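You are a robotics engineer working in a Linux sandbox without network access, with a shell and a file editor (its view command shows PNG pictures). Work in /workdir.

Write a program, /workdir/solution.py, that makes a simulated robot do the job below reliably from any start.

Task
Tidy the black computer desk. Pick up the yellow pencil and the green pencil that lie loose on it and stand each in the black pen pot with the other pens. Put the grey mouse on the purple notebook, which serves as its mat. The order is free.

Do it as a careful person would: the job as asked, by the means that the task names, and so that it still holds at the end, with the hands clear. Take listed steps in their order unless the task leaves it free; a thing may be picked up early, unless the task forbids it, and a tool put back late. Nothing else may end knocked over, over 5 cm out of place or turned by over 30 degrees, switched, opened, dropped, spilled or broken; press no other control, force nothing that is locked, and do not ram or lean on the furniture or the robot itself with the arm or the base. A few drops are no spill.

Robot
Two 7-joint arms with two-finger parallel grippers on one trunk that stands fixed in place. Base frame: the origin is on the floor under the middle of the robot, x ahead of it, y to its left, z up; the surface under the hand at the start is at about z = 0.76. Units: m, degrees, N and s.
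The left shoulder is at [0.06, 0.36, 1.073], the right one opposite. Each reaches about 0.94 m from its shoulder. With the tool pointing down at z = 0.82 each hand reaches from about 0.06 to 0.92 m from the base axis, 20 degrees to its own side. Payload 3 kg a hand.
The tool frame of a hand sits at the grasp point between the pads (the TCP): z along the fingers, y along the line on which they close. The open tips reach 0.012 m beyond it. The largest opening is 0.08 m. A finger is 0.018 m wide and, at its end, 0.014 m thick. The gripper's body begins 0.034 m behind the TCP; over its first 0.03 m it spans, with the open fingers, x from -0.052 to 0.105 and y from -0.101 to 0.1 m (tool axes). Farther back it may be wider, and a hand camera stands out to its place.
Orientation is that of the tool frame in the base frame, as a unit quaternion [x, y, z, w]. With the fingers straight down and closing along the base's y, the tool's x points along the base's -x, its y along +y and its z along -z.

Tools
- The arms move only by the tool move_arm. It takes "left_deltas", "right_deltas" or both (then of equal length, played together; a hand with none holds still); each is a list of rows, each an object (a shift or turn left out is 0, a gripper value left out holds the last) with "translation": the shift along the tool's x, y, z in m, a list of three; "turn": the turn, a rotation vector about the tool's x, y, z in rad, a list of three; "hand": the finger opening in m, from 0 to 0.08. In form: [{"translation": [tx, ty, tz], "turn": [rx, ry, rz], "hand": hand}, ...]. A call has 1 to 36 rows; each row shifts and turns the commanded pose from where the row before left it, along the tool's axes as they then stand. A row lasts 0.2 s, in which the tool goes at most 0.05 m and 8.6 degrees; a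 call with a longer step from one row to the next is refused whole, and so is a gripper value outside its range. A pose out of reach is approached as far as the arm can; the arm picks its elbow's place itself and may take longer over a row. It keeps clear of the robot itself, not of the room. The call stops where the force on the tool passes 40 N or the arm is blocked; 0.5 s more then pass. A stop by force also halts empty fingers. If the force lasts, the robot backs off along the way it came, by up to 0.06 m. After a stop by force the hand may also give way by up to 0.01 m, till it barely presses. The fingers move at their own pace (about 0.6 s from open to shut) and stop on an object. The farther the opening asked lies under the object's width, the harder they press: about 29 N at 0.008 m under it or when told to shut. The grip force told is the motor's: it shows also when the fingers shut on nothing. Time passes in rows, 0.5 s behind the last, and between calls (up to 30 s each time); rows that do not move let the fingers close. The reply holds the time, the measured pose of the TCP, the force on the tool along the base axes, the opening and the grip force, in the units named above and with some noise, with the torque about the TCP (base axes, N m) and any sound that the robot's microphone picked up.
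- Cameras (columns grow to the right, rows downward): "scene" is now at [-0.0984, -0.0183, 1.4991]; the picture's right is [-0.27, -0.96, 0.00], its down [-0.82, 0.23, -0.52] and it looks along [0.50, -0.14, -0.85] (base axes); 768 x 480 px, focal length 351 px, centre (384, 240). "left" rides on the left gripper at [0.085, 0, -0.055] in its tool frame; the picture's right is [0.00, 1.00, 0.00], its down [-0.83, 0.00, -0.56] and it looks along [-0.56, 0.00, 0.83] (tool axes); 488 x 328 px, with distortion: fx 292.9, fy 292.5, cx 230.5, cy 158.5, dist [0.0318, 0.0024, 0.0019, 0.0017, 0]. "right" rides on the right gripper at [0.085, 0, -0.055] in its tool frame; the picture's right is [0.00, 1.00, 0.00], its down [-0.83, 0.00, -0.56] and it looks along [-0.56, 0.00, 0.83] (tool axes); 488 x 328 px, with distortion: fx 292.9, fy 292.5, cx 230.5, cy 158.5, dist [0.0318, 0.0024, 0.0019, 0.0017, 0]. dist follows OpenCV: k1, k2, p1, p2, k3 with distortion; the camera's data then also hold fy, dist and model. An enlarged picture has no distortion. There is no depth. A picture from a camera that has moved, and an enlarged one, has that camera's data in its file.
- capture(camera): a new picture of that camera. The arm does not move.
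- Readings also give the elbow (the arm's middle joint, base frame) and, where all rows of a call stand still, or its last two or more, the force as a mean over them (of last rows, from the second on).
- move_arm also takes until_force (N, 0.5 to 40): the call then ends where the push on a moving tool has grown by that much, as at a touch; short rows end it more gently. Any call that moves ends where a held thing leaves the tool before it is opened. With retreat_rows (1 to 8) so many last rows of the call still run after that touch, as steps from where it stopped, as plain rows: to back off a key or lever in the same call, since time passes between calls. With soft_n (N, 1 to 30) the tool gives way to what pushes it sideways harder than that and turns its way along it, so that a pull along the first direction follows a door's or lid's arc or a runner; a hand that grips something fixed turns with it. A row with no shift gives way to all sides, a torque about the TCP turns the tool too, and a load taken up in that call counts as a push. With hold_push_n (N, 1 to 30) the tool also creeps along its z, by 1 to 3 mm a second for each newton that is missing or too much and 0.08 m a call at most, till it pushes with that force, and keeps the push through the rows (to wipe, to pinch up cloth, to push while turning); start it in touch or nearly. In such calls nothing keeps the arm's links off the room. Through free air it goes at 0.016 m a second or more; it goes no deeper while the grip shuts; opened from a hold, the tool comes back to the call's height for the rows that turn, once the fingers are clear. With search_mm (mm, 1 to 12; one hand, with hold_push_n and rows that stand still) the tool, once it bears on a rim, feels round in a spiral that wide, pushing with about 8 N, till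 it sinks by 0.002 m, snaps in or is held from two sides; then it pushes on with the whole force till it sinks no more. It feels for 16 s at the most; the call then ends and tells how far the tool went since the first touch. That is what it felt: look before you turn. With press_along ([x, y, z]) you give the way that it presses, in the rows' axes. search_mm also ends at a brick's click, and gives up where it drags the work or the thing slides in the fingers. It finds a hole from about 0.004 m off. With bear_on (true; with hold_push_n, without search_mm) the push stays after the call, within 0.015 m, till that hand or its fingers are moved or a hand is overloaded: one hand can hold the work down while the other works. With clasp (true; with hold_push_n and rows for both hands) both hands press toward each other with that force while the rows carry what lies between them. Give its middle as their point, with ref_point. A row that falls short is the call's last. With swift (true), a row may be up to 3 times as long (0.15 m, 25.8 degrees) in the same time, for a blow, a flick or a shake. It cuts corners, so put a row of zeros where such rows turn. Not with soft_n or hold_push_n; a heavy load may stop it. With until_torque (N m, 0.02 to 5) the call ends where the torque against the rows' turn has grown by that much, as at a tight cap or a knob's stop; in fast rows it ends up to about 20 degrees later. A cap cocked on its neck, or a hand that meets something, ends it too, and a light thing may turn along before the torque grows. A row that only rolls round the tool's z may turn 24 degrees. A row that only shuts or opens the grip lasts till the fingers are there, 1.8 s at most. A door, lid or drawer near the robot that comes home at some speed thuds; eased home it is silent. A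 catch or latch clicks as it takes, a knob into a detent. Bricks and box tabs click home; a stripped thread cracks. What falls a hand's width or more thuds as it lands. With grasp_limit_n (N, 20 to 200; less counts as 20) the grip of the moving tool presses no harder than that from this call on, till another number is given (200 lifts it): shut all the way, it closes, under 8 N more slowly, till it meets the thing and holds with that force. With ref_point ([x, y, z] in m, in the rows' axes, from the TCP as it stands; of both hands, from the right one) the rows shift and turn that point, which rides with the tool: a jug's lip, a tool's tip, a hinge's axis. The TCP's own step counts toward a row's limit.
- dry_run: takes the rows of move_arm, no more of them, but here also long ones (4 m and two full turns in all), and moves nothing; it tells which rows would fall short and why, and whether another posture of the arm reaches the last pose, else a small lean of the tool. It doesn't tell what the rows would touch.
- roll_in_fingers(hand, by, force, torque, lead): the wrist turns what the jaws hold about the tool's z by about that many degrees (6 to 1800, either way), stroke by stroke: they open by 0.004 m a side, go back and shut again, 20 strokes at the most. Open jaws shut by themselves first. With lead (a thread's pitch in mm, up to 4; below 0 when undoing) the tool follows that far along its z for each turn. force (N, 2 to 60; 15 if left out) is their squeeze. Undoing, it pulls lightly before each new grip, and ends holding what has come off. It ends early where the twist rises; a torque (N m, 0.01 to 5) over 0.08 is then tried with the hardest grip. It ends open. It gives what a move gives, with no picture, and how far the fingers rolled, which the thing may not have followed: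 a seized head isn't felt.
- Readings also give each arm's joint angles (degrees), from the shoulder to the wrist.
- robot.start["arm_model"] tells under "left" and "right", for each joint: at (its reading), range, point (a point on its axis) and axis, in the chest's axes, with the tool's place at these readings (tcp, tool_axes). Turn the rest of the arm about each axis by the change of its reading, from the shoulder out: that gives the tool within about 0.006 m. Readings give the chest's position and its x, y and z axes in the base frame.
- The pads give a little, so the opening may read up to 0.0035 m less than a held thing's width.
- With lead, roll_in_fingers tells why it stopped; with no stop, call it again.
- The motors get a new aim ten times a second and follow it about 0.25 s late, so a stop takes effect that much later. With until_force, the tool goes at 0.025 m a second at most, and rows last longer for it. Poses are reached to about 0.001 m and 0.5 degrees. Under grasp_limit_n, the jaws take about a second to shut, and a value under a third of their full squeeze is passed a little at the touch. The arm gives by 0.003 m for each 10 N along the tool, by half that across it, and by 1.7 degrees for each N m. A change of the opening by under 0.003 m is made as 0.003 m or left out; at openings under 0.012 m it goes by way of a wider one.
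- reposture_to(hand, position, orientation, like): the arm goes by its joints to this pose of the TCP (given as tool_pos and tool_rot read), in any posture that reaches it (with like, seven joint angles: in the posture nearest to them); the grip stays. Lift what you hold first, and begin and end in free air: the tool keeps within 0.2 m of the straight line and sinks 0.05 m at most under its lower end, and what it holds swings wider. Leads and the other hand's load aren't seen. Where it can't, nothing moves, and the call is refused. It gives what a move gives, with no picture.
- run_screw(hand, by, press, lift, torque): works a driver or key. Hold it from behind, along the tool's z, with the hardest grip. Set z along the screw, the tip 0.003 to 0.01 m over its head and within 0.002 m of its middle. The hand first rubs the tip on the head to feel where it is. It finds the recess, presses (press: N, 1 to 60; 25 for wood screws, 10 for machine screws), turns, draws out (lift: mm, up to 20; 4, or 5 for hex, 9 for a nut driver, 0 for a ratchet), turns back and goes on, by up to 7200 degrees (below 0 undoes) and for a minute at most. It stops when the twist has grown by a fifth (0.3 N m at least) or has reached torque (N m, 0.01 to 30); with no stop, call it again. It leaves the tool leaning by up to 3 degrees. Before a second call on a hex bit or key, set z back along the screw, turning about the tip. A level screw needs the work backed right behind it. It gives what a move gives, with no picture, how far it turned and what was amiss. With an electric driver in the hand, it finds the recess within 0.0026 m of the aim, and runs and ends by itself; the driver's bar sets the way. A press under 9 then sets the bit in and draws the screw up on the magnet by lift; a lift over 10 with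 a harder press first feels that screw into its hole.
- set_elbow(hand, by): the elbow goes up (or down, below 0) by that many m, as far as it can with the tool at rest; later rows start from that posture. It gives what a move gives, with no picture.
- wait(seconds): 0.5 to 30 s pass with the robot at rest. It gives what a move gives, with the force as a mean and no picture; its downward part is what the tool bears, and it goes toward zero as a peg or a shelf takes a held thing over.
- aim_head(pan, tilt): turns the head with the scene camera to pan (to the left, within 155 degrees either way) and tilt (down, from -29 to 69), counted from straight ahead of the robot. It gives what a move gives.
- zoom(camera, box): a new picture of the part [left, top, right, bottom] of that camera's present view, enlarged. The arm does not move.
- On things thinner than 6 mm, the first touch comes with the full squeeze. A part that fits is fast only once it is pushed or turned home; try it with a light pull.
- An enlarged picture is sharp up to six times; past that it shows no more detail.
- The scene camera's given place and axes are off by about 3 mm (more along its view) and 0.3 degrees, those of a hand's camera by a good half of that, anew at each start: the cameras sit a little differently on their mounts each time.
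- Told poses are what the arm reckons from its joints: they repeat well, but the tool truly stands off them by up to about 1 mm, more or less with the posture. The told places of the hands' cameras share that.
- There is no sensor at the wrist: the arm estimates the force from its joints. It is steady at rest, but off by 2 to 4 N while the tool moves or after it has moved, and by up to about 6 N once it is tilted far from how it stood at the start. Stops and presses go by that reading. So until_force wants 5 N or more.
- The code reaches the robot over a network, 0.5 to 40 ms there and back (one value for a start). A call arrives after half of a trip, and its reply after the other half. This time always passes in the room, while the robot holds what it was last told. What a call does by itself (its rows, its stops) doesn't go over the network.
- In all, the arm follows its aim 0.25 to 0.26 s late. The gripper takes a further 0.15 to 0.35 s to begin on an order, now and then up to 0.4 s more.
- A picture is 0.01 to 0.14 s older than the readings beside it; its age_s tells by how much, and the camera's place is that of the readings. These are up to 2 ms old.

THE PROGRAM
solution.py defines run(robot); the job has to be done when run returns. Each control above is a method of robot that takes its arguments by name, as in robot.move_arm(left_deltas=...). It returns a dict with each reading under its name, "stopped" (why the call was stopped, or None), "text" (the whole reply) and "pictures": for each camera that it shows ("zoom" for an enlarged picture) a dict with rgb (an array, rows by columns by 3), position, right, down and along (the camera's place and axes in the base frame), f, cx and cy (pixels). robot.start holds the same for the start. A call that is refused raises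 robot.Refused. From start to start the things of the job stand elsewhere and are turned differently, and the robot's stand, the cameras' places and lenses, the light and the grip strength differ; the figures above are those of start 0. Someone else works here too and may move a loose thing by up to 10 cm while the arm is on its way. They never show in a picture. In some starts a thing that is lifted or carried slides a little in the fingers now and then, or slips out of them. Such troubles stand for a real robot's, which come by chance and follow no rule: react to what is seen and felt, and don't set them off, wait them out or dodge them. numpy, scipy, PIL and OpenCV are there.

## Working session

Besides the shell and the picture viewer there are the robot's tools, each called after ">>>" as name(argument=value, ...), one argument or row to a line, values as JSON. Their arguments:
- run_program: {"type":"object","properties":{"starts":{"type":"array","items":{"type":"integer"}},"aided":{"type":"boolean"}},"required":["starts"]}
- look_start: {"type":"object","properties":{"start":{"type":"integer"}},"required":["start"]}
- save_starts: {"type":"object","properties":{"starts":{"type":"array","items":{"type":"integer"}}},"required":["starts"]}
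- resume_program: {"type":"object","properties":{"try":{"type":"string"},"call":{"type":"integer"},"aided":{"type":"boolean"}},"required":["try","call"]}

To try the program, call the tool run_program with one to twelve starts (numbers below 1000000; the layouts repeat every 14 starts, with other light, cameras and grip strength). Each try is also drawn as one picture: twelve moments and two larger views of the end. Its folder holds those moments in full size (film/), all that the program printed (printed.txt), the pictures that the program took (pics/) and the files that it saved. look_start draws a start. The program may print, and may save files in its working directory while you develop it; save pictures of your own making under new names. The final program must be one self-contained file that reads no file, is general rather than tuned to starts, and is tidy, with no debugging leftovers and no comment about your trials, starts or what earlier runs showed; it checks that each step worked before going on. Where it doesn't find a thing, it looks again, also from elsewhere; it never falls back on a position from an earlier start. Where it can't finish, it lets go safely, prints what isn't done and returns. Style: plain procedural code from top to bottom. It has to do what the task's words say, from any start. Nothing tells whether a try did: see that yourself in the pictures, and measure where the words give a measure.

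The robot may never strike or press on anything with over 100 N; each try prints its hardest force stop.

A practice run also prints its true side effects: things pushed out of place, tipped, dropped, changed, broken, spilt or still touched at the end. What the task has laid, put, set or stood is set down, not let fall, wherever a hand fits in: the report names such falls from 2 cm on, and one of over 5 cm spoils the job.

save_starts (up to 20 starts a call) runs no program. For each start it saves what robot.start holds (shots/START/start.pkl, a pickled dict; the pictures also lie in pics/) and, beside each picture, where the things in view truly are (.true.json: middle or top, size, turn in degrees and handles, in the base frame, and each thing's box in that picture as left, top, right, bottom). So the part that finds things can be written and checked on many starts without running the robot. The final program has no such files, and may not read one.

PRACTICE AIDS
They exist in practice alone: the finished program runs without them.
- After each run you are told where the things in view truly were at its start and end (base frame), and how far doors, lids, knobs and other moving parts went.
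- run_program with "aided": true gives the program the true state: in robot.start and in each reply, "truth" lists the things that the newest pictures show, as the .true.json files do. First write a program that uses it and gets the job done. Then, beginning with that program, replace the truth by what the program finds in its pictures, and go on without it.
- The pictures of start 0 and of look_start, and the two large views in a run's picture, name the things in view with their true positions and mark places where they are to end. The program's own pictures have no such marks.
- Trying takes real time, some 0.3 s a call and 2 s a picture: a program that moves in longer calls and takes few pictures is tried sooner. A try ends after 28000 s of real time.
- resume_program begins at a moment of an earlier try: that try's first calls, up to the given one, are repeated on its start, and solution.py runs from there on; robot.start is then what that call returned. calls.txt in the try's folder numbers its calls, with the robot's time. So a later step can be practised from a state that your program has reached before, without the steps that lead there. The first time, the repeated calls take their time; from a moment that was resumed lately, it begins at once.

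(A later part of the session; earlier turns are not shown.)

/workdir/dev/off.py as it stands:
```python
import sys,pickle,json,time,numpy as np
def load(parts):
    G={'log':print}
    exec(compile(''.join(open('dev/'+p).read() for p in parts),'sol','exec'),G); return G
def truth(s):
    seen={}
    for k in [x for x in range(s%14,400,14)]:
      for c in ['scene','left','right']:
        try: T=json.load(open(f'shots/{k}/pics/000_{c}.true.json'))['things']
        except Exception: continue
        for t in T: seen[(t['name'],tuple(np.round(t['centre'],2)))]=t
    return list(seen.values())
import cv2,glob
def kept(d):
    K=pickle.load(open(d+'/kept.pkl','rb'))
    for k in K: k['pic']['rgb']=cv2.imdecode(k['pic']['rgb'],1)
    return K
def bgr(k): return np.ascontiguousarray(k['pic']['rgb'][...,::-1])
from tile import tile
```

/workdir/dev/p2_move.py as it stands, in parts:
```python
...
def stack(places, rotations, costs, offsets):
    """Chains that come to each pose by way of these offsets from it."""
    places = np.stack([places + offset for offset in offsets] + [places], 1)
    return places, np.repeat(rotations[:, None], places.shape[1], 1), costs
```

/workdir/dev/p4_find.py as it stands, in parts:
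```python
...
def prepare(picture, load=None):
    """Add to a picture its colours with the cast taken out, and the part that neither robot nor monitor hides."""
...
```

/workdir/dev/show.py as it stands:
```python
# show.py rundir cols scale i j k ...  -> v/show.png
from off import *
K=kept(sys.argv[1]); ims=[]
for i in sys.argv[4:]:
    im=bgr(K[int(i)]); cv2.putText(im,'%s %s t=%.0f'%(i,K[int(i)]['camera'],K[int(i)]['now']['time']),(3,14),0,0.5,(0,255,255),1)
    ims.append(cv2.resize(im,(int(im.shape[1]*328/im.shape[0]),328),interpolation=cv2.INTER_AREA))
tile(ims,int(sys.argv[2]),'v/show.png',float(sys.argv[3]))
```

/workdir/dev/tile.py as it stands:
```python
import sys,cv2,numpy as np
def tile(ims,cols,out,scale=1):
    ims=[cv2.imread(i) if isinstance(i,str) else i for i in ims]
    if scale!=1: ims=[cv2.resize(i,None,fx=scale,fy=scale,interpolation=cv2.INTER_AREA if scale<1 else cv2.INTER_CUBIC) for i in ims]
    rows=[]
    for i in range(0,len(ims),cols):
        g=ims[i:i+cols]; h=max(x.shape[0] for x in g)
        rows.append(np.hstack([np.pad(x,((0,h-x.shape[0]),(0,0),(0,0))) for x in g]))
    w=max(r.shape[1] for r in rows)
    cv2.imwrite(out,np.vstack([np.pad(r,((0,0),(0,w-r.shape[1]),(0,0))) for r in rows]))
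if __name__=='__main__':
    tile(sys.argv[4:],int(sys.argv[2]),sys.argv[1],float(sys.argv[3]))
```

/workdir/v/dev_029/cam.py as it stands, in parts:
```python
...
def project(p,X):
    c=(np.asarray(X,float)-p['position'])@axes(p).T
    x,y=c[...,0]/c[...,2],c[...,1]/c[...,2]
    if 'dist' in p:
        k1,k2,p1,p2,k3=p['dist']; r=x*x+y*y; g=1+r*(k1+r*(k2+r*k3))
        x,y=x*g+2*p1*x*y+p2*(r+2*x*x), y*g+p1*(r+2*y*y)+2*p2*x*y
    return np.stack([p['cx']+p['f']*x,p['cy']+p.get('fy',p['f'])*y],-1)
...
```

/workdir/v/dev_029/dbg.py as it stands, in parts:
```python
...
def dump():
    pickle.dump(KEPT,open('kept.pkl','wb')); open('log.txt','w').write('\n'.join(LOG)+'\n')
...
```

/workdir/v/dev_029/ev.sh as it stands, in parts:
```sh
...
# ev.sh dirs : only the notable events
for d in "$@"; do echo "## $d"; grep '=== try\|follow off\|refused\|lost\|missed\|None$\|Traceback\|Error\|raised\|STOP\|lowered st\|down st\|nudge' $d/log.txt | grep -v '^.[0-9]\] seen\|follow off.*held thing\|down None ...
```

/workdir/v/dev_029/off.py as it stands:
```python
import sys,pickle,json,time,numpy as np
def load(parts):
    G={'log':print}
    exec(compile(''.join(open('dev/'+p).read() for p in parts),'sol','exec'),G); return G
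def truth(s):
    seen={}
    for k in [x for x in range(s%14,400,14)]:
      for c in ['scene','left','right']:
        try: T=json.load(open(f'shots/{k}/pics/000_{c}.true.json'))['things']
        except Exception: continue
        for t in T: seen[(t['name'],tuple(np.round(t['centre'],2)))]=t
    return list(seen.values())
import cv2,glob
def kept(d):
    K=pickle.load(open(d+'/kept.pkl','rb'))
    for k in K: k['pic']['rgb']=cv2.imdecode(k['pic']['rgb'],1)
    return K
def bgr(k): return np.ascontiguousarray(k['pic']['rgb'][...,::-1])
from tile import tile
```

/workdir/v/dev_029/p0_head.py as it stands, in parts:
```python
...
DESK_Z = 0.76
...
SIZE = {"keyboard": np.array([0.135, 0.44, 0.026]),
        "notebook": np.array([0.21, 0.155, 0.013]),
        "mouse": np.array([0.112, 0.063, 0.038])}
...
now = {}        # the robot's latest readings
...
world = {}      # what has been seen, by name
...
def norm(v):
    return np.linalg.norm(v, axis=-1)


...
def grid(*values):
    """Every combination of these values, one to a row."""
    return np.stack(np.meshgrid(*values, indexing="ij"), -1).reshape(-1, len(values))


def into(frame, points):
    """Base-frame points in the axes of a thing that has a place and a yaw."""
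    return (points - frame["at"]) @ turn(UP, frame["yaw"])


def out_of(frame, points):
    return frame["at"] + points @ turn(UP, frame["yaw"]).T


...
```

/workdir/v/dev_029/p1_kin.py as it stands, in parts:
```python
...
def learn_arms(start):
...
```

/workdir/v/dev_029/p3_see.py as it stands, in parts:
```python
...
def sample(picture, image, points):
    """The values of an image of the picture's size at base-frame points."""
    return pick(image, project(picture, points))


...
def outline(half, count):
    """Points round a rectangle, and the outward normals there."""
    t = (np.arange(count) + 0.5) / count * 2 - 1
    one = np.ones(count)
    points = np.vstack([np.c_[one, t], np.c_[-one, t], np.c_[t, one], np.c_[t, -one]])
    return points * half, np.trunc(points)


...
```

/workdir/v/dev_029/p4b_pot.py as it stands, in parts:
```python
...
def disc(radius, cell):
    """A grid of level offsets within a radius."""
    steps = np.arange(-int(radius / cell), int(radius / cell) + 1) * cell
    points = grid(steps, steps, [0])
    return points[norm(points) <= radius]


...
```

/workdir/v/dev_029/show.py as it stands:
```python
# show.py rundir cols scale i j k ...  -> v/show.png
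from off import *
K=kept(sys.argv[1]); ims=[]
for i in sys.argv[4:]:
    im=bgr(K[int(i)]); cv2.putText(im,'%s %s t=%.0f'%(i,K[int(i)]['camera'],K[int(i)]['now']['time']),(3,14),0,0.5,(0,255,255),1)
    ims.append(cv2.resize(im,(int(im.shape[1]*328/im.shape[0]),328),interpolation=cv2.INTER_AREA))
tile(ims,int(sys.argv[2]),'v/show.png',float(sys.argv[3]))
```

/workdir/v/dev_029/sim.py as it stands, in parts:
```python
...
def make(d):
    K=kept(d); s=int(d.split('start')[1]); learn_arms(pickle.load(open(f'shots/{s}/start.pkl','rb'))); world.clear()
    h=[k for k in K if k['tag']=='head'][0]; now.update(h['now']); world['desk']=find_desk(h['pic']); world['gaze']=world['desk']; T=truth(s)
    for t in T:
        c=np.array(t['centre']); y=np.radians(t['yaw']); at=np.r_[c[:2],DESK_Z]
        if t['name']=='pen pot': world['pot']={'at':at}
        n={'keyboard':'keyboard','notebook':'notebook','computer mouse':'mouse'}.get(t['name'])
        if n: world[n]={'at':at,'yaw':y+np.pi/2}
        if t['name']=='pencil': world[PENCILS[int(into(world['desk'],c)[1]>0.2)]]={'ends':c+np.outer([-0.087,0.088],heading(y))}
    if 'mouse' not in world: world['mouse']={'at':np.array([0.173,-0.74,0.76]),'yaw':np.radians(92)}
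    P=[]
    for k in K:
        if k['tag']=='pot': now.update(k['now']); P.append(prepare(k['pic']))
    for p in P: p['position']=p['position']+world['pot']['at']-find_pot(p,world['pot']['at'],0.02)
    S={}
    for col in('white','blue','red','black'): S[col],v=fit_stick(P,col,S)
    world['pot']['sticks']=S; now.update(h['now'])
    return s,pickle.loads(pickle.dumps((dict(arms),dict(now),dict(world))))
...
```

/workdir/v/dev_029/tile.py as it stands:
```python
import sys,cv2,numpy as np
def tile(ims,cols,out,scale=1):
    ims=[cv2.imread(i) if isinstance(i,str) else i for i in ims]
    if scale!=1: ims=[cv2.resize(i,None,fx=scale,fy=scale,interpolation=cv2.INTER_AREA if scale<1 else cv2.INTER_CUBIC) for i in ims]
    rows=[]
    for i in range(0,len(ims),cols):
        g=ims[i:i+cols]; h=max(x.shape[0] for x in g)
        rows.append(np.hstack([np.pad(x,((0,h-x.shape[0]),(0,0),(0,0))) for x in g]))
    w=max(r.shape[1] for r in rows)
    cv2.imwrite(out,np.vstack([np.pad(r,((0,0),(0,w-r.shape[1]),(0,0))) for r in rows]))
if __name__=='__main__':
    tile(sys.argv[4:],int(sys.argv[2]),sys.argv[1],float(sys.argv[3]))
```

```bash
cd /workdir; awk '/=== try mouse/{f=1} f' v/l82.txt | head -22; grep -h "STOP" runs/031_start82/log.txt | cut -c1-330;  grep -h "\] insert\|\] arms" runs/031_*/log.txt | sed "s/'//g" | cut -c1-120
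```

```text
[244] === try mouse
[244] path left [((0.5), 0, 2)]
[249] mouse plan [(100, 'left', (4.4)), ((5.4), 'right', (2.2))] 4.4 left
[249] path right [((5.0), 0, 9)]
[262] notebook fit 0.89 None
[262] seen notebook [0.747 0.163 0.76 ] 0.89 err [-3  1] yaw 180 tilt 0
[264] path right [((5.1), 0, 9)]
[275] seen mouse [ 0.431 -0.531  0.76 ] 1.15 err [1 1] yaw -1 tilt 0
[275] path right [((5.3), 0, 1)]
[279] mouse there 0.75
[282] down [ 0. -0.  1.]
[284] shut 0.0628 34.1
[286] path right [((6.6), 0, 20), ((7.3), 1, 20), ((8.6), 2, 20), ((9.8), 3, 20), ((8.8), 4, 20), ((10.3), 5, 20)]
[295] STOP call  passed its limit at 40 N (the readings are from after the stop); [array([0.387, 0.411, 1.262]), array([ 0.447, -0.498,  0.809])]
[297] follow off [  1.  14. -12. 148. -63.  31. -37.] [ -1.3  12.9 -13.4 148.9 -63.4  29.9 -37.3]  passed its limit at 40 N (the readings are from after the stop); 
[297] === try mouse
[297] path right [((0.3), 0, 2)]
[300] mouse plan [(100, 'left', (4.4)), ((5.3), 'right', (2.6))] 4.4 left
[300] path right [((5.3), 0, 9)]
[313] notebook fit 0.77 None
[313] seen notebook [0.748 0.163 0.76 ] 0.77 err [-2  1] yaw 180 tilt 0
[315] path right [((5.3), 0, 8)]
[295] STOP call stopped (right hand): the force on the tool passed its limit at 40 N (the readings are from after the stop); the commanded pose is now the measured on [array([0.387, 0.411, 1.262]), array([ 0.447, -0.498,  0.809])]
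[6] arms yellow pencil [(3.6, left), (5.2, right)]
[76] insert {line: 0.0039, close: 0.0069, gap: 0.0301} lean 20.9 cost 5.9 2.6
[81] insert {line: 0.0039, close: 0.01, gap: 0.0345} lean 20.9 cost 5.15 2.6
[86] insert {line: 0.0039, close: 0.0077, gap: 0.0309} lean 20.9 cost 5.65 2.6
[149] arms green pencil [(9.0, left), (6.3, right)]
[220] insert {line: 0.0079, close: 0.0117, gap: 0.0409} lean 5.8 cost 1.87 1.81
[8] arms yellow pencil [(2.1, left), (4.0, right)]
[85] arms yellow pencil [(2.6, left), (4.3, right)]
[131] insert {line: 0.0112, close: 0.0026, gap: 0.0328} lean 4.0 cost 3.83 0.85
[176] arms green pencil [(5.1, left), (9.3, right)]
[226] arms green pencil [(6.9, left), (11.5, right)]
[270] insert {line: 0.0009, close: 0.011, gap: 0.0282} lean 5.3 cost 7.68 7.68
[273] insert {line: 0.0009, close: 0.0115, gap: 0.0271} lean 5.3 cost 7.68 7.68
[10] arms yellow pencil [(1.1, left), (2.2, right)]
[74] insert {line: -0.0005, close: 0.0278, gap: 0.0383} lean 7.6 cost 9.11 8.88
[119] arms green pencil [(10.5, left), (16.4, right)]
[164] insert {line: -0.0016, close: 0.0201, gap: 0.0227} lean 3.2 cost 10.38 9.51
[8] arms yellow pencil [(4.3, left), (2.8, right)]
[93] insert {line: 0.0088, close: 0.0066, gap: 0.0383} lean 8.2 cost 2.37 1.24
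[151] arms green pencil [(12.1, left), (4.1, right)]
[209] insert {line: 0.0036, close: 0.0084, gap: 0.0228} lean 3.5 cost 5.22 2.75
[8] arms yellow pencil [(2.0, left), (1.3, right)]
[86] insert {line: 0.0107, close: 0.0084, gap: 0.0392} lean 2.9 cost 1.1 0.71
[135] arms green pencil [(7.5, left), (12.3, right)]
[219] insert {line: 0.0043, close: 0.0045, gap: 0.0284} lean 3.5 cost 5.95 4.59
[8] arms yellow pencil [(1.9, left), (1.8, right)]
[96] insert {line: 0.0108, close: 0.0097, gap: 0.0295} lean 3.5 cost 1.1 1.09
[149] arms green pencil [(8.6, left), (8.0, right)]
[197] insert {line: 0.0046, close: 0.0045, gap: 0.0224} lean 13.5 cost 6.08 0.75
[253] arms green pencil [(8.4, right)]
[374] arms green pencil [(10.3, right)]
[418] insert {line: 0.0033, close: 0.001, gap: 0.0291} lean 16.3 cost 9.42 2.24
[496] insert {line: 0.0051, close: 0.0011, gap: 0.0237} lean 8.0 cost 7.71 3.07
[503] insert {line: 0.0051, close: 0.0011, gap: 0.0246} lean 8.0 cost 7.69 2.14
[7] arms yellow pencil [(2.9, left), (1.1, right)]
[78] insert {line: 0.0088, close: 0.011, gap: 0.0267} lean 3.5 cost 1.68 1.23
[132] arms green pencil [(4.3, left), (7.4, right)]
[204] insert {line: 0.0123, close: 0.0061, gap: 0.0167} lean 5.6 cost 2.58 1.31
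[7] arms yellow pencil [(2.7, left), (4.1, right)]
[95] insert {line: 0.009, close: 0.0025, gap: 0.0334} lean 3.5 cost 4.65 1.68
[151] arms green pencil [(2.5, left), (12.5, right)]
[198] insert {line: 0.0086, close: 0.0068, gap: 0.0205} lean 3.6 cost 2.95 2.95
[9] arms yellow pencil [(1.9, left), (1.5, right)]
[78] insert {line: 0.0063, close: 0.0132, gap: 0.0332} lean 4.3 cost 2.95 0.86
[121] arms green pencil [(5.6, left), (6.6, right)]
[200] arms green pencil [(2.3, left), (6.1, right)]
[449] arms green pencil [(2.9, left), (7.6, right)]
[494] insert {line: 0.0085, close: 0.0024, gap: 0.0318} lean 8.2 cost 4.53 4.53
[498] insert {line: 0.0085, close: 0.0035, gap: 0.0369} lean 8.2 cost 3.86 3.63
[8] arms yellow pencil [(1.8, left), (2.3, right)]
[97] insert {line: 0.0055, close: 0.0084, gap: 0.0292} lean 3.2 cost 3.64 0.89
[152] arms green pencil [(6.6, left), (11.9, right)]
[202] insert {line: 0.0037, close: 0.0055, gap: 0.0133} lean 13.0 cost 7.08 5.8
[8] arms yellow pencil [(1.7, left), (3.2, right)]
[103] insert {line: 0.0082, close: 0.0073, gap: 0.0334} lean 4.7 cost 2.69 1.94
[107] insert {line: 0.0082, close: 0.0094, gap: 0.0302} lean 4.7 cost 2.16 1.63
[157] arms green pencil [(10.1, left), (12.8, right)]
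[200] insert {line: 0.0004, close: 0.0023, gap: 0.0286} lean 4.7 cost 11.36 7.79
[29] arms yellow pencil [(23.2, left), (4.6, right)]
[97] insert {line: 0.0085, close: 0.012, gap: 0.0329} lean 5.2 cost 1.83 1.7
[140] arms green pencil [(6.9, right)]
[189] insert {line: 0.0006, close: 0.0086, gap: 0.0349} lean 4.7 cost 8.3 3.24
```

```bash
cd /workdir; grep "pic\|keyboard" runs/031_start80/log.txt | awk -F'[][]' '$2>200 && $2<255 || /keyboard/' | tr '\n' ';'; echo; grep -v "\] pic\|seen \(white\|blue\|red\|black\)\|\] ring\|mount" runs/031_start71/log.txt | sed 's/np.float64//g; s/stopped[^:]*: the force on the tool//; s/the commanded pose[^[]*//' | cut -c1-190 | awk -F'[][]' '$2>30 && $2<86'; grep -n " 29[0-9]\.\| 28[6-9]\." runs/031_start82/calls.txt | cut -c1-200 | tail -8; awk -F'[][]' '$2>313 && $2<330' v/l82.txt
```

```text
[9] seen keyboard [ 0.483 -0.159  0.76 ] 0.68 ;[206] pic 28 left ;[210] pic 29 left ;[218] pic 30 left ;[222] pic 31 left ;[230] pic 32 left ;[249] pic 33 left ;[253] pic 34 left ;
[36] seen yellow pencil [ 0.325 -0.084  0.764] 0 err [0 0 0] yaw 0 tilt 0
[36] grasp 60 60 5.14 5.14 3.1
[43] touch 6  changed by as much as was asked; [1.1 1.  1.6] [1.5, 0.3, 3.0]
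[45] shut 0.0063 30.8
[46] path left []
[46] path left [((6.0), 0, 14), ((5.1), 1, 10), ((5.9), 2, 14), ((5.4), 3, 10), ((5.2), 4, 10), ((7.7), 5, 16)]
[70] touch 6  changed by as much as was asked; [ 0.3 -0.6  3.5] [2.3, 0.5, 3.3]
[73] === try yellow pencil
[73] path left [((4.4), 0, 10)]
[85] arms yellow pencil [(2.6, 'left'), (4.3, 'right')]
210:210 294.6 s reposture_to
211:211 296.6 s wait
212:212 298.1 s reposture_to
213:213 299.6 s reposture_to
[315] path right [((5.3), 0, 8)]
[326] seen mouse [ 0.45 -0.51  0.76] 1.15 err [0 2] yaw -1 tilt 0
[326] path right [((5.1), 0, 1)]
```

```bash
cd /workdir; python3 dev/show.py runs/031_start80 3 1 28 29 31 32 33 34 && python3 - <<'E'
import sys; sys.path.insert(0,'dev')
from off import *
K=kept('runs/031_start80')
for i in (28,29,30,31,32,33,34,35): print(i,K[i]['world']['keyboard'],[(t['centre'],t['yaw'],t['size']) for t in K[i]['truth'] if t['name']=='keyboard'],K[i]['now']['left_tool_pos'])
E
```

```text
28 {'at': array([ 0.47918008, -0.16714877,  0.76      ]), 'yaw': np.float64(-0.04615420109656185), 'score': np.float64(0.06267553844803035)} [([0.48, -0.15, 0.773], -90.0, [0.44, 0.135, 0.026])] [0.5257, 0.1213, 0.9518]
29 {'at': array([ 0.47918008, -0.16714877,  0.76      ]), 'yaw': np.float64(-0.04615420109656185), 'score': np.float64(0.06267553844803035)} [([0.48, -0.15, 0.773], -90.0, [0.44, 0.135, 0.026])] [0.4887, 0.0877, 0.7994]
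30 {'at': array([ 0.47798607, -0.16648762,  0.76      ]), 'yaw': np.float64(-0.017318514166751713), 'score': np.float64(0.09651295974943994)} [([0.48, -0.15, 0.773], -90.0, [0.44, 0.135, 0.026])] [0.5254, 0.115, 0.9523]
31 {'at': array([ 0.47798607, -0.16648762,  0.76      ]), 'yaw': np.float64(-0.017318514166751713), 'score': np.float64(0.09651295974943994)} [([0.48, -0.15, 0.773], -90.0, [0.44, 0.135, 0.026])] [0.4897, 0.0882, 0.7973]
32 {'at': array([ 0.4829853 , -0.16927691,  0.76      ]), 'yaw': np.float64(0.004817703955141495), 'score': np.float64(0.08847221804079065)} [([0.48, -0.15, 0.773], -90.0, [0.44, 0.135, 0.026])] [0.5256, 0.115, 0.9524]
33 {'at': array([ 0.4829853 , -0.16927691,  0.76      ]), 'yaw': np.float64(0.004817703955141495), 'score': np.float64(0.08847221804079065)} [([0.48, -0.15, 0.773], -90.0, [0.44, 0.135, 0.026])] [0.5258, 0.1151, 0.9524]
34 {'at': array([ 0.4829853 , -0.16927691,  0.76      ]), 'yaw': np.float64(0.004817703955141495), 'score': np.float64(0.08847221804079065)} [([0.48, -0.15, 0.773], -90.0, [0.44, 0.135, 0.026])] [0.4835, 0.0925, 0.7983]
35 {'at': array([ 0.48299661, -0.15428787,  0.76      ]), 'yaw': np.float64(0.006246488079736606), 'score': np.float64(0.07964693029591197)} [([0.48, -0.15, 0.773], -90.0, [0.44, 0.135, 0.026])] [0.5751, -0.251, 1.0451]
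```

View /workdir/v/show.png

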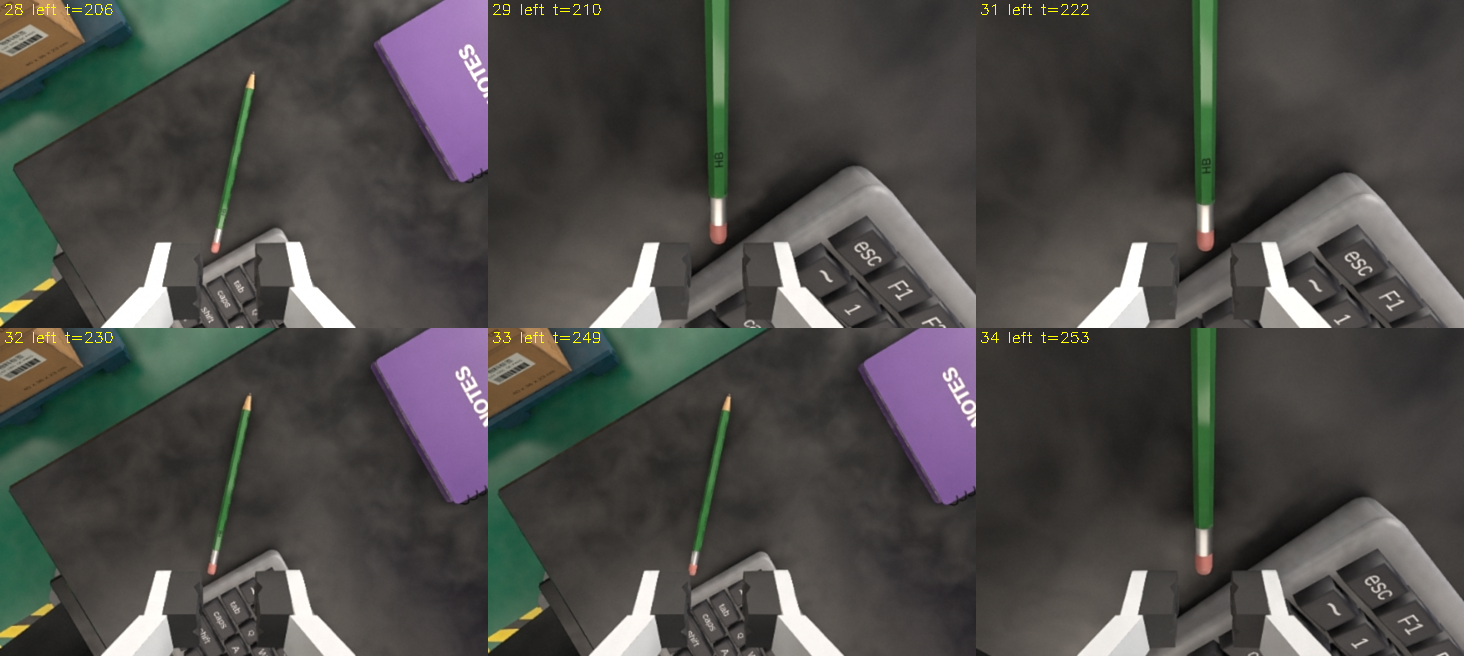

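```bash
cd /workdir; cat > dev/t46.py <<'E'
from off import *
for d in sorted(glob.glob('runs/02[789]*')+glob.glob('runs/03*')):
    K=pickle.load(open(d+'/kept.pkl','rb')); T={}
    for k in K:
        for t in k['truth'] or []: T.setdefault(t['name'],t)
    kb=[]; pot=None
    for k in K:
        w=k['world']
        if 'pot' in w and pot is None: pot=((w['pot']['at']-T['pen pot']['centre'])*1000).round()[:2]
        if 'keyboard' in w:
            e=(*((w['keyboard']['at']-T['keyboard']['centre'])*1000).round().astype(int)[:2].tolist(),round((np.degrees(w['keyboard']['yaw'])-T['keyboard']['yaw'])%180-90,1),round(float(w['keyboard']['score']),2))
            if not kb or kb[-1]!=e: kb.append(e)
    print(d[-2:],'pot',pot,' '.join('%d,%d,%.1f(%.2f)'%e for e in kb))
E
python3 dev/t46.py
```

```text
46 pot [-4. -2.] 1,-1,-1.1(0.85) 2,1,-1.6(0.07)
42 pot [-6. -3.] 0,-3,-0.3(0.82) -3,-1,0.0(0.07)
43 pot [-7.  1.] -2,0,0.2(0.82) -3,1,-0.5(0.06) -1,10,0.1(0.21) -3,7,-0.2(0.24)
44 pot [3. 2.] 7,1,0.2(0.85) -1,2,-0.3(0.07) -1,11,1.9(0.12)
45 pot [7. 3.] 11,2,0.1(0.84)
47 pot [ 2. -5.] -1,-3,-0.1(1.00) -1,-3,0.0(0.07) 5,2,-0.2(0.10)
48 pot [ 2. -4.] 3,-5,0.1(0.85) -1,-6,0.3(0.06)
49 pot [-3.  3.] -2,3,-0.2(0.89) -2,3,-1.5(0.06)
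50 pot [ 2. -4.] 4,-3,-0.4(0.83) 13,12,-2.4(0.08)
51 pot [3. 2.] 7,2,-0.2(0.77) 6,0,-2.3(0.10)
52 pot [-13.   1.] -10,0,-0.2(0.86) -8,-2,2.4(0.07) -6,14,1.4(0.12) -6,15,2.1(0.14)
53 pot [-5.  4.] 1,5,-0.7(0.86) -1,4,-3.2(0.07)
54 pot [-0. -9.] 6,-10,-0.6(0.78) 15,-15,0.9(0.07) 7,2,1.8(0.17)
56 pot [-6. -0.] -3,-1,-0.3(0.92) 0,3,2.5(0.06)
57 pot [-8.  6.] -3,6,-0.3(0.81) -3,6,-2.0(0.06) -5,9,-1.3(0.21)
58 pot [-0. -3.] 5,-3,-0.2(0.83) 0,-3,0.5(0.06) 2,4,0.9(0.10)
59 pot [14. -2.] 18,2,-0.1(0.68) 6,0,-1.8(0.18)
60 pot [-1.  2.] 0,1,0.3(0.85) -3,2,-2.1(0.05) -1,11,-3.4(0.05) 0,15,-1.1(0.07)
61 pot [-2.  8.] 2,4,0.1(0.50) 2,5,-1.5(0.07) 5,7,-2.1(0.12)
62 pot [-2. -2.] 3,-2,-0.1(0.83) 0,1,-2.1(0.05) -1,2,-2.2(0.06) -2,4,-1.7(0.07)
63 pot [-5.  0.] 1,-1,0.0(0.83) -2,-1,0.9(0.06)
64 pot [-7. -3.] -1,-4,0.2(0.83) 0,-8,0.6(0.07) 11,10,-1.9(0.07)
65 pot [-4. -2.] -2,-2,-0.1(0.83) -2,-2,-0.1(0.10)
66 pot [ 3. -4.] 5,-5,-0.2(0.79) 15,-5,0.1(0.07) 20,-2,-2.0(0.07)
68 pot [-4. -7.] 4,-5,-0.3(0.68) 0,-5,-2.5(0.06) -2,6,-1.3(0.18)
72 pot [ 3. -3.] 4,-5,0.0(0.85) 1,-5,0.2(0.06) 1,11,-0.3(0.11)
70 pot [-2.  1.] 4,0,0.1(0.83) 1,0,0.6(0.05) 5,0,-2.4(0.07)
71 pot [10. -0.] 13,-1,0.0(0.71) 1,0,-2.0(0.05) 8,-7,-1.8(0.24) 4,6,0.2(0.20) -1,5,2.5(0.23)
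73 pot [-7. -2.] -3,-3,-0.6(0.80) -4,-4,1.3(0.08)
74 pot [-4.  3.] 1,4,-0.1(0.85) -2,1,-0.1(0.08)
76 pot [ 1. -9.] 7,-6,-0.4(0.81) 1,-7,0.4(0.05)
77 pot [-1.  1.] 0,1,0.0(0.81) 1,2,-1.8(0.06) 6,-8,-1.1(0.11)
78 pot [-3. -6.] 0,-5,-0.7(0.79) -4,1,-1.3(0.06) 0,12,-3.6(0.08)
79 pot [-3. -3.] 1,-5,-0.5(0.82) 1,-5,-2.2(0.10)
80 pot [-0. -7.] 3,-9,-0.3(0.68) -1,-17,-2.6(0.06) -2,-16,-1.0(0.10) 3,-19,0.3(0.09) 3,-4,0.4(0.08) 2,8,0.4(0.17)
81 pot [1. 7.] 5,5,-0.1(0.85) -2,6,0.2(0.06)
82 pot [-3. -5.] 3,-3,-0.2(0.83) 0,0,0.4(0.06) 1,3,0.0(0.19)
89 pot [ 1. -5.] 4,-12,0.4(0.53) 4,-19,0.3(0.07) 12,-6,2.3(0.11)
```

```bash
cd /workdir; cat > dev/t47.py <<'E'
from sim import *
out=[]
for d in sorted(glob.glob('runs/02[789]*')+glob.glob('runs/03*')):
    K=pickle.load(open(d+'/kept.pkl','rb')); T=[t for k in K for t in k['truth'] or [] if t['name']=='keyboard'][0]; s=int(d.split('start')[1])
    first=[k['world']['keyboard'] for k in K if 'keyboard' in k['world']][0]
    yaw=first['yaw']+np.radians((T['yaw']+90-np.degrees(first['yaw'])+90)%180-90); true={'at':np.r_[T['centre'][:2],DESK_Z],'yaw':yaw}
    for i,k in enumerate(K):
        p=k['pic']
        if k['camera']=='scene' and i>1 or p['f']>400: continue
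        if k['camera']=='scene' and 'desk' not in k['world']: continue
        E=project(p,out_of(true,np.c_[outline(SIZE['keyboard'][:2]/2,24)[0],np.full(96,0.014)])); v=np.mean(np.all((E>0)&(E<[488,328] if k['camera']!='scene' else E<[768,480]),1))
        if v>0.15: out.append(dict(s=s,i=i,k=k,true=true,first=first,v=v,h=p['position'][2]-DESK_Z))
pickle.dump(out,open('v/kb.pkl','wb')); print(len(out),np.histogram([o['v'] for o in out if o['k']['camera']!='scene'],[0,0.3,0.5,0.7,0.9,1.01])[0])
ims=[]
for o in [o for o in out if o['k']['camera']!='scene' and o['v']>0.5][::7][:6]:
    p=dict(o['k']['pic'],rgb=cv2.imdecode(o['k']['pic']['rgb'],1)); cell=0.0005
    X=grid(np.arange(0.1,-0.1,-cell),np.arange(0.25,-0.25,-cell),[0.014]); im=sample(p,p['rgb'],out_of(o['true'],X)).reshape(400,1000,3).astype(np.uint8)[...,::-1].copy()
    for x in (60,940):
        for y in (65,335): cv2.drawMarker(im,(x,y),(0,0,255),cv2.MARKER_CROSS,40)
    for x in range(150,900,100):
        for y in (65,335): cv2.line(im,(x,y),(x+8,y),(0,0,255))
    c=into(o['true'],p['position']); cv2.putText(im,'%d %s'%(o['s'],c.round(2)),(5,20),0,0.6,(0,255,255),1); ims.append(im)
tile(ims,2,'v/a.png',0.8)
E
python3 dev/t47.py
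```

```text
336 [109 135  36  13   5]
```

View /workdir/v/a.png

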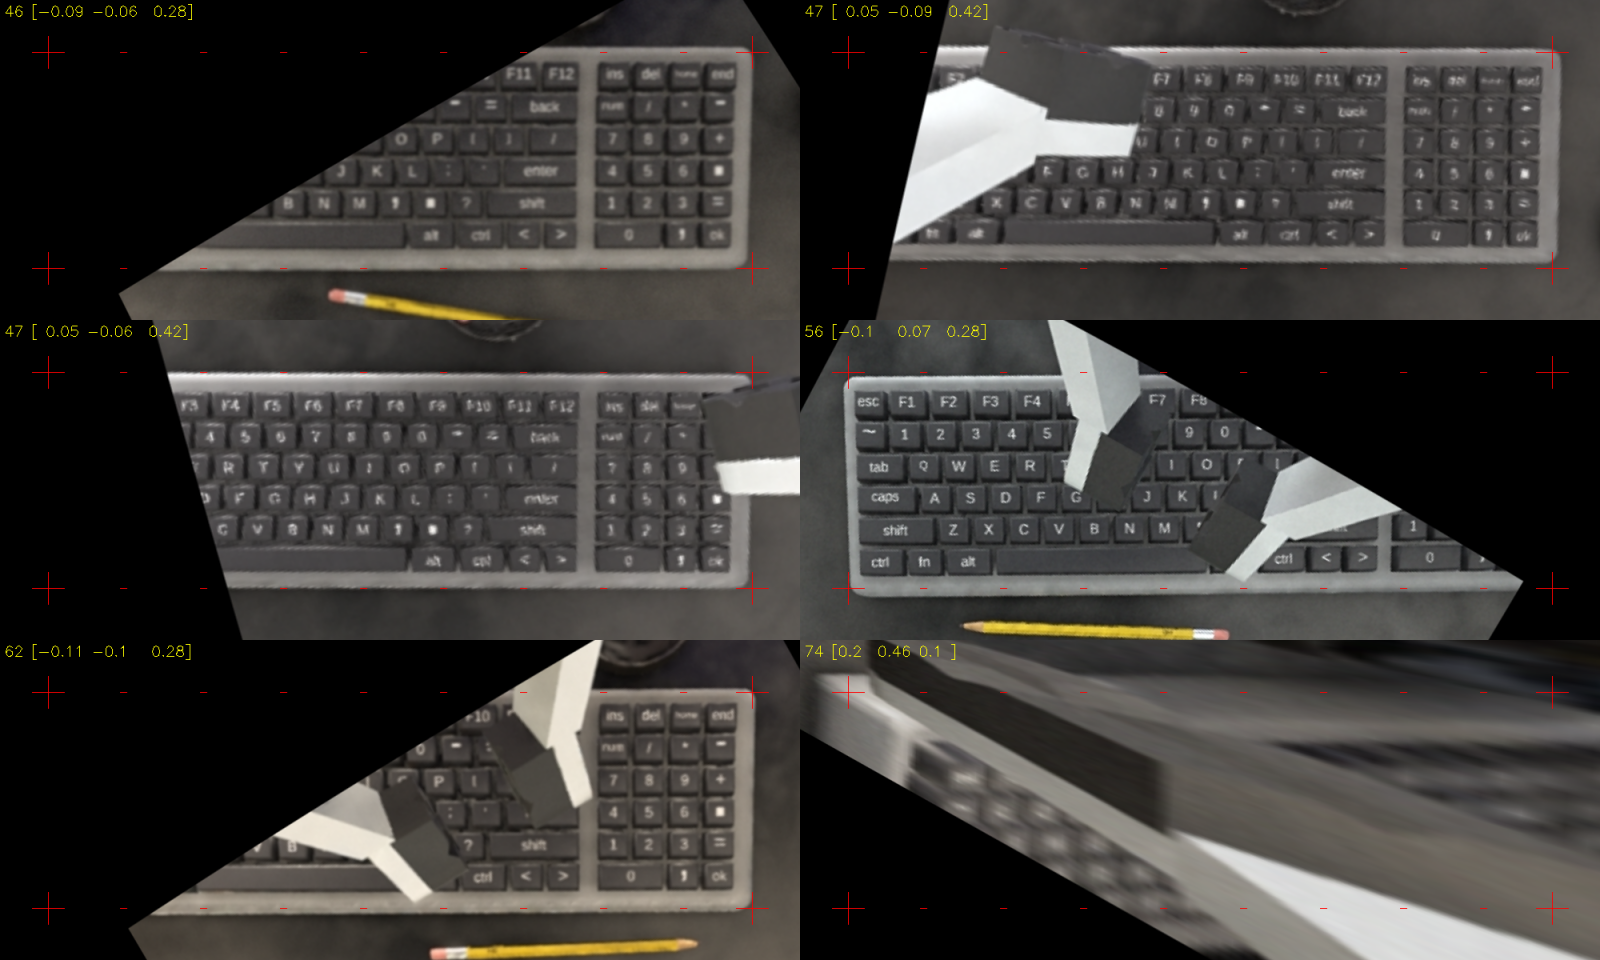

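```bash
cd /workdir; cat > dev/t48.py <<'E'
from sim import *
O=pickle.load(open('v/kb.pkl','rb'))
def track(picture,kb,mode):
    edge,normals=outline(SIZE['keyboard'][:2]/2-0.012,24); edge=edge+0.012*normals
    pts=np.stack([np.c_[edge+s*normals,0.015+0.04*edge[:,0]] for s in mode[0]])
    sh=disc(0.018,0.001); P=out_of(kb,pts)+sh[:,None,None]
    L,C=sample(picture,picture['light'],P),sample(picture,picture['clear'],P).min(1)
    band=np.minimum(L[:,1]-L[:,0],L[:,2]-L[:,3])
    sc=np.sum(np.clip(band/0.3,0,1)*C,-1)/len(edge)-mode[1]*norm(sh)**2
    return sh[sc.argmax()],sc.max()
R=[]
for o in O:
    k=o['k']
    if k['camera']=='scene' or o['h']<0.2: continue
    learn_arms(pickle.load(open('shots/%d/start.pkl'%(o['s']%14),'rb'))); now.update(k['now']); world.clear(); world.update(k['world'])
    p=prepare(dict(k['pic'],rgb=cv2.imdecode(k['pic']['rgb'],1))); r=[o['s'],o['i'],o['v']]
    r+=list(1000*into(o['true'],o['first']['at'])[:2])
    for mode in (((0.003,-0.002,-0.007,-0.013),60),((0.002,-0.002,-0.008,-0.012),60),((0.002,-0.002,-0.008,-0.012),200)):
        sh,sc=track(p,o['first'],mode); r+=list(1000*into(o['true'],o['first']['at']+sh)[:2])+[sc]
    R.append(r)
R=np.array(R); print(len(R)); np.set_printoptions(suppress=True,linewidth=150)
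for j in (3,5,8,11): print(np.median(R[:,j:j+2],0).round(1),np.percentile(np.abs(R[:,j:j+2]),[50,90,97,100],axis=0).T.round(1).tolist())
print(R[np.abs(R[:,8:10]).max(1)>7][:,[0,1,2,3,4,8,9,10]].round(2))
E
python3 dev/t48.py
```

```text
260
[ 1.3 -2.7] [[2.9, 10.3, 13.4, 18.0], [2.8, 5.5, 8.7, 9.8]]
[1.  0.8] [[1.9, 4.2, 5.9, 10.8], [1.8, 7.2, 11.2, 15.5]]
[0.9 0.9] [[1.9, 3.7, 6.0, 10.8], [2.1, 8.4, 12.1, 16.5]]
[0.9 0.7] [[1.9, 3.7, 5.3, 12.7], [2.1, 5.1, 11.1, 16.5]]
[[ 43.    61.     0.25  -2.21   0.22  10.79   3.22   0.24]
 [ 43.    63.     0.26  -2.21   0.22   9.79   3.22   0.26]
 [ 49.    36.     0.18  -2.11   2.77   0.89   9.77   0.05]
 [ 51.    24.     0.2    7.09   2.28  -2.91   8.28   0.1 ]
 [ 54.    10.     0.29   6.03  -9.81  -3.97 -10.81   0.27]
 [ 60.     8.     0.34   0.05   1.47   0.05  16.47   0.26]
 [ 60.    10.     0.33   0.05   1.47   1.05  16.47   0.22]
 [ 60.    47.     0.44   0.05   1.47  -2.95  16.47   0.12]
 [ 60.    50.     0.26   0.05   1.47   7.05   1.47   0.16]
 [ 60.    55.     0.28   0.05   1.47   7.05   0.47   0.27]
 [ 64.     8.     0.34  -1.35  -4.03  -0.35 -10.03   0.3 ]
 [ 64.    10.     0.35  -1.35  -4.03  -0.35 -10.03   0.3 ]
 [ 68.    39.     0.17   3.95  -5.14   1.95 -10.14   0.07]
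 [ 68.    67.     0.26   3.95  -5.14   2.95 -11.14   0.07]
 [ 68.    68.     0.25   3.95  -5.14   2.95 -12.14   0.07]
 [ 68.    69.     0.25   3.95  -5.14   2.95 -12.14   0.07]
 [ 68.    70.     0.25   3.95  -5.14   2.95 -11.14   0.07]
 [ 68.    71.     0.25   3.95  -5.14   2.95 -12.14   0.07]
 [ 68.    72.     0.25   3.95  -5.14   2.95 -12.14   0.07]
 [ 68.    73.     0.25   3.95  -5.14   2.95 -12.14   0.07]
 [ 68.    74.     0.26   3.95  -5.14   2.95 -12.14   0.06]
 [ 68.    75.     0.25   3.95  -5.14   2.95 -11.14   0.07]
 [ 68.    76.     0.25   3.95  -5.14   2.95 -11.14   0.07]
 [ 68.    77.     0.25   3.95  -5.14   2.95 -11.14   0.07]
 [ 68.    78.     0.25   3.95  -5.14   2.95 -11.14   0.07]
 [ 68.    79.     0.25   3.95  -5.14   2.95 -11.14   0.07]
 [ 68.    80.     0.25   3.95  -5.14   2.95 -11.14   0.07]
 [ 68.    81.     0.25   3.95  -5.14   2.95 -11.14   0.07]
 [ 70.    35.     0.19   3.79   0.29  -8.21   2.29   0.05]
 [ 71.    42.     0.27  13.44  -0.62   8.44   1.38   0.26]
 [ 74.    41.     0.16   1.11   3.51  -9.89   5.51   0.11]
 [ 76.    26.     0.31   6.63  -6.12   7.63   3.88   0.09]
 [ 77.    27.     0.23  -0.16   1.45   0.84  -9.55   0.  ]
 [ 78.     8.     0.34   0.29  -4.8   -0.71 -10.8    0.28]
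 [ 80.     8.     0.39   3.19  -8.65   1.19  -9.65   0.25]]
```

```bash
cd /workdir; ls; wc -l dev/p*.py; cat dev/build.sh
```

```text
__pycache__
dev
mont.py
pics
runs
shots
solution.py
start0
tab.py
v
  131 dev/p0_head.py
  320 dev/p1_kin.py
  132 dev/p2_move.py
  118 dev/p3_see.py
  321 dev/p4_find.py
   93 dev/p4b_pot.py
  100 dev/p5_look.py
  157 dev/p6_survey.py
   72 dev/p6b_carry.py
  283 dev/p7_pencil.py
  126 dev/p8_mouse.py
   21 dev/p9_run.py
   10 dev/pens.py
   21 dev/plan.py
 1905 total
#!/bin/bash
# build.sh [final] : assemble solution.py
cd /workdir/dev
if [ "$1" = final ]; then
  cat p0_head.py p1_kin.py p2_move.py p3_see.py p4_find.py p4b_pot.py p5_look.py p6_survey.py p6b_carry.py p7_pencil.py p8_mouse.py p9_run.py | grep -v '#DBG' > ../solution.py
else
  cat p0_head.py dbg.py p1_kin.py p2_move.py p3_see.py p4_find.py p4b_pot.py p5_look.py p6_survey.py p6b_carry.py p7_pencil.py p8_mouse.py p9_run.py ${1:-dbg_run.py} > ../solution.py
fi
python3 -m py_compile ../solution.py && wc -l ../solution.py
```

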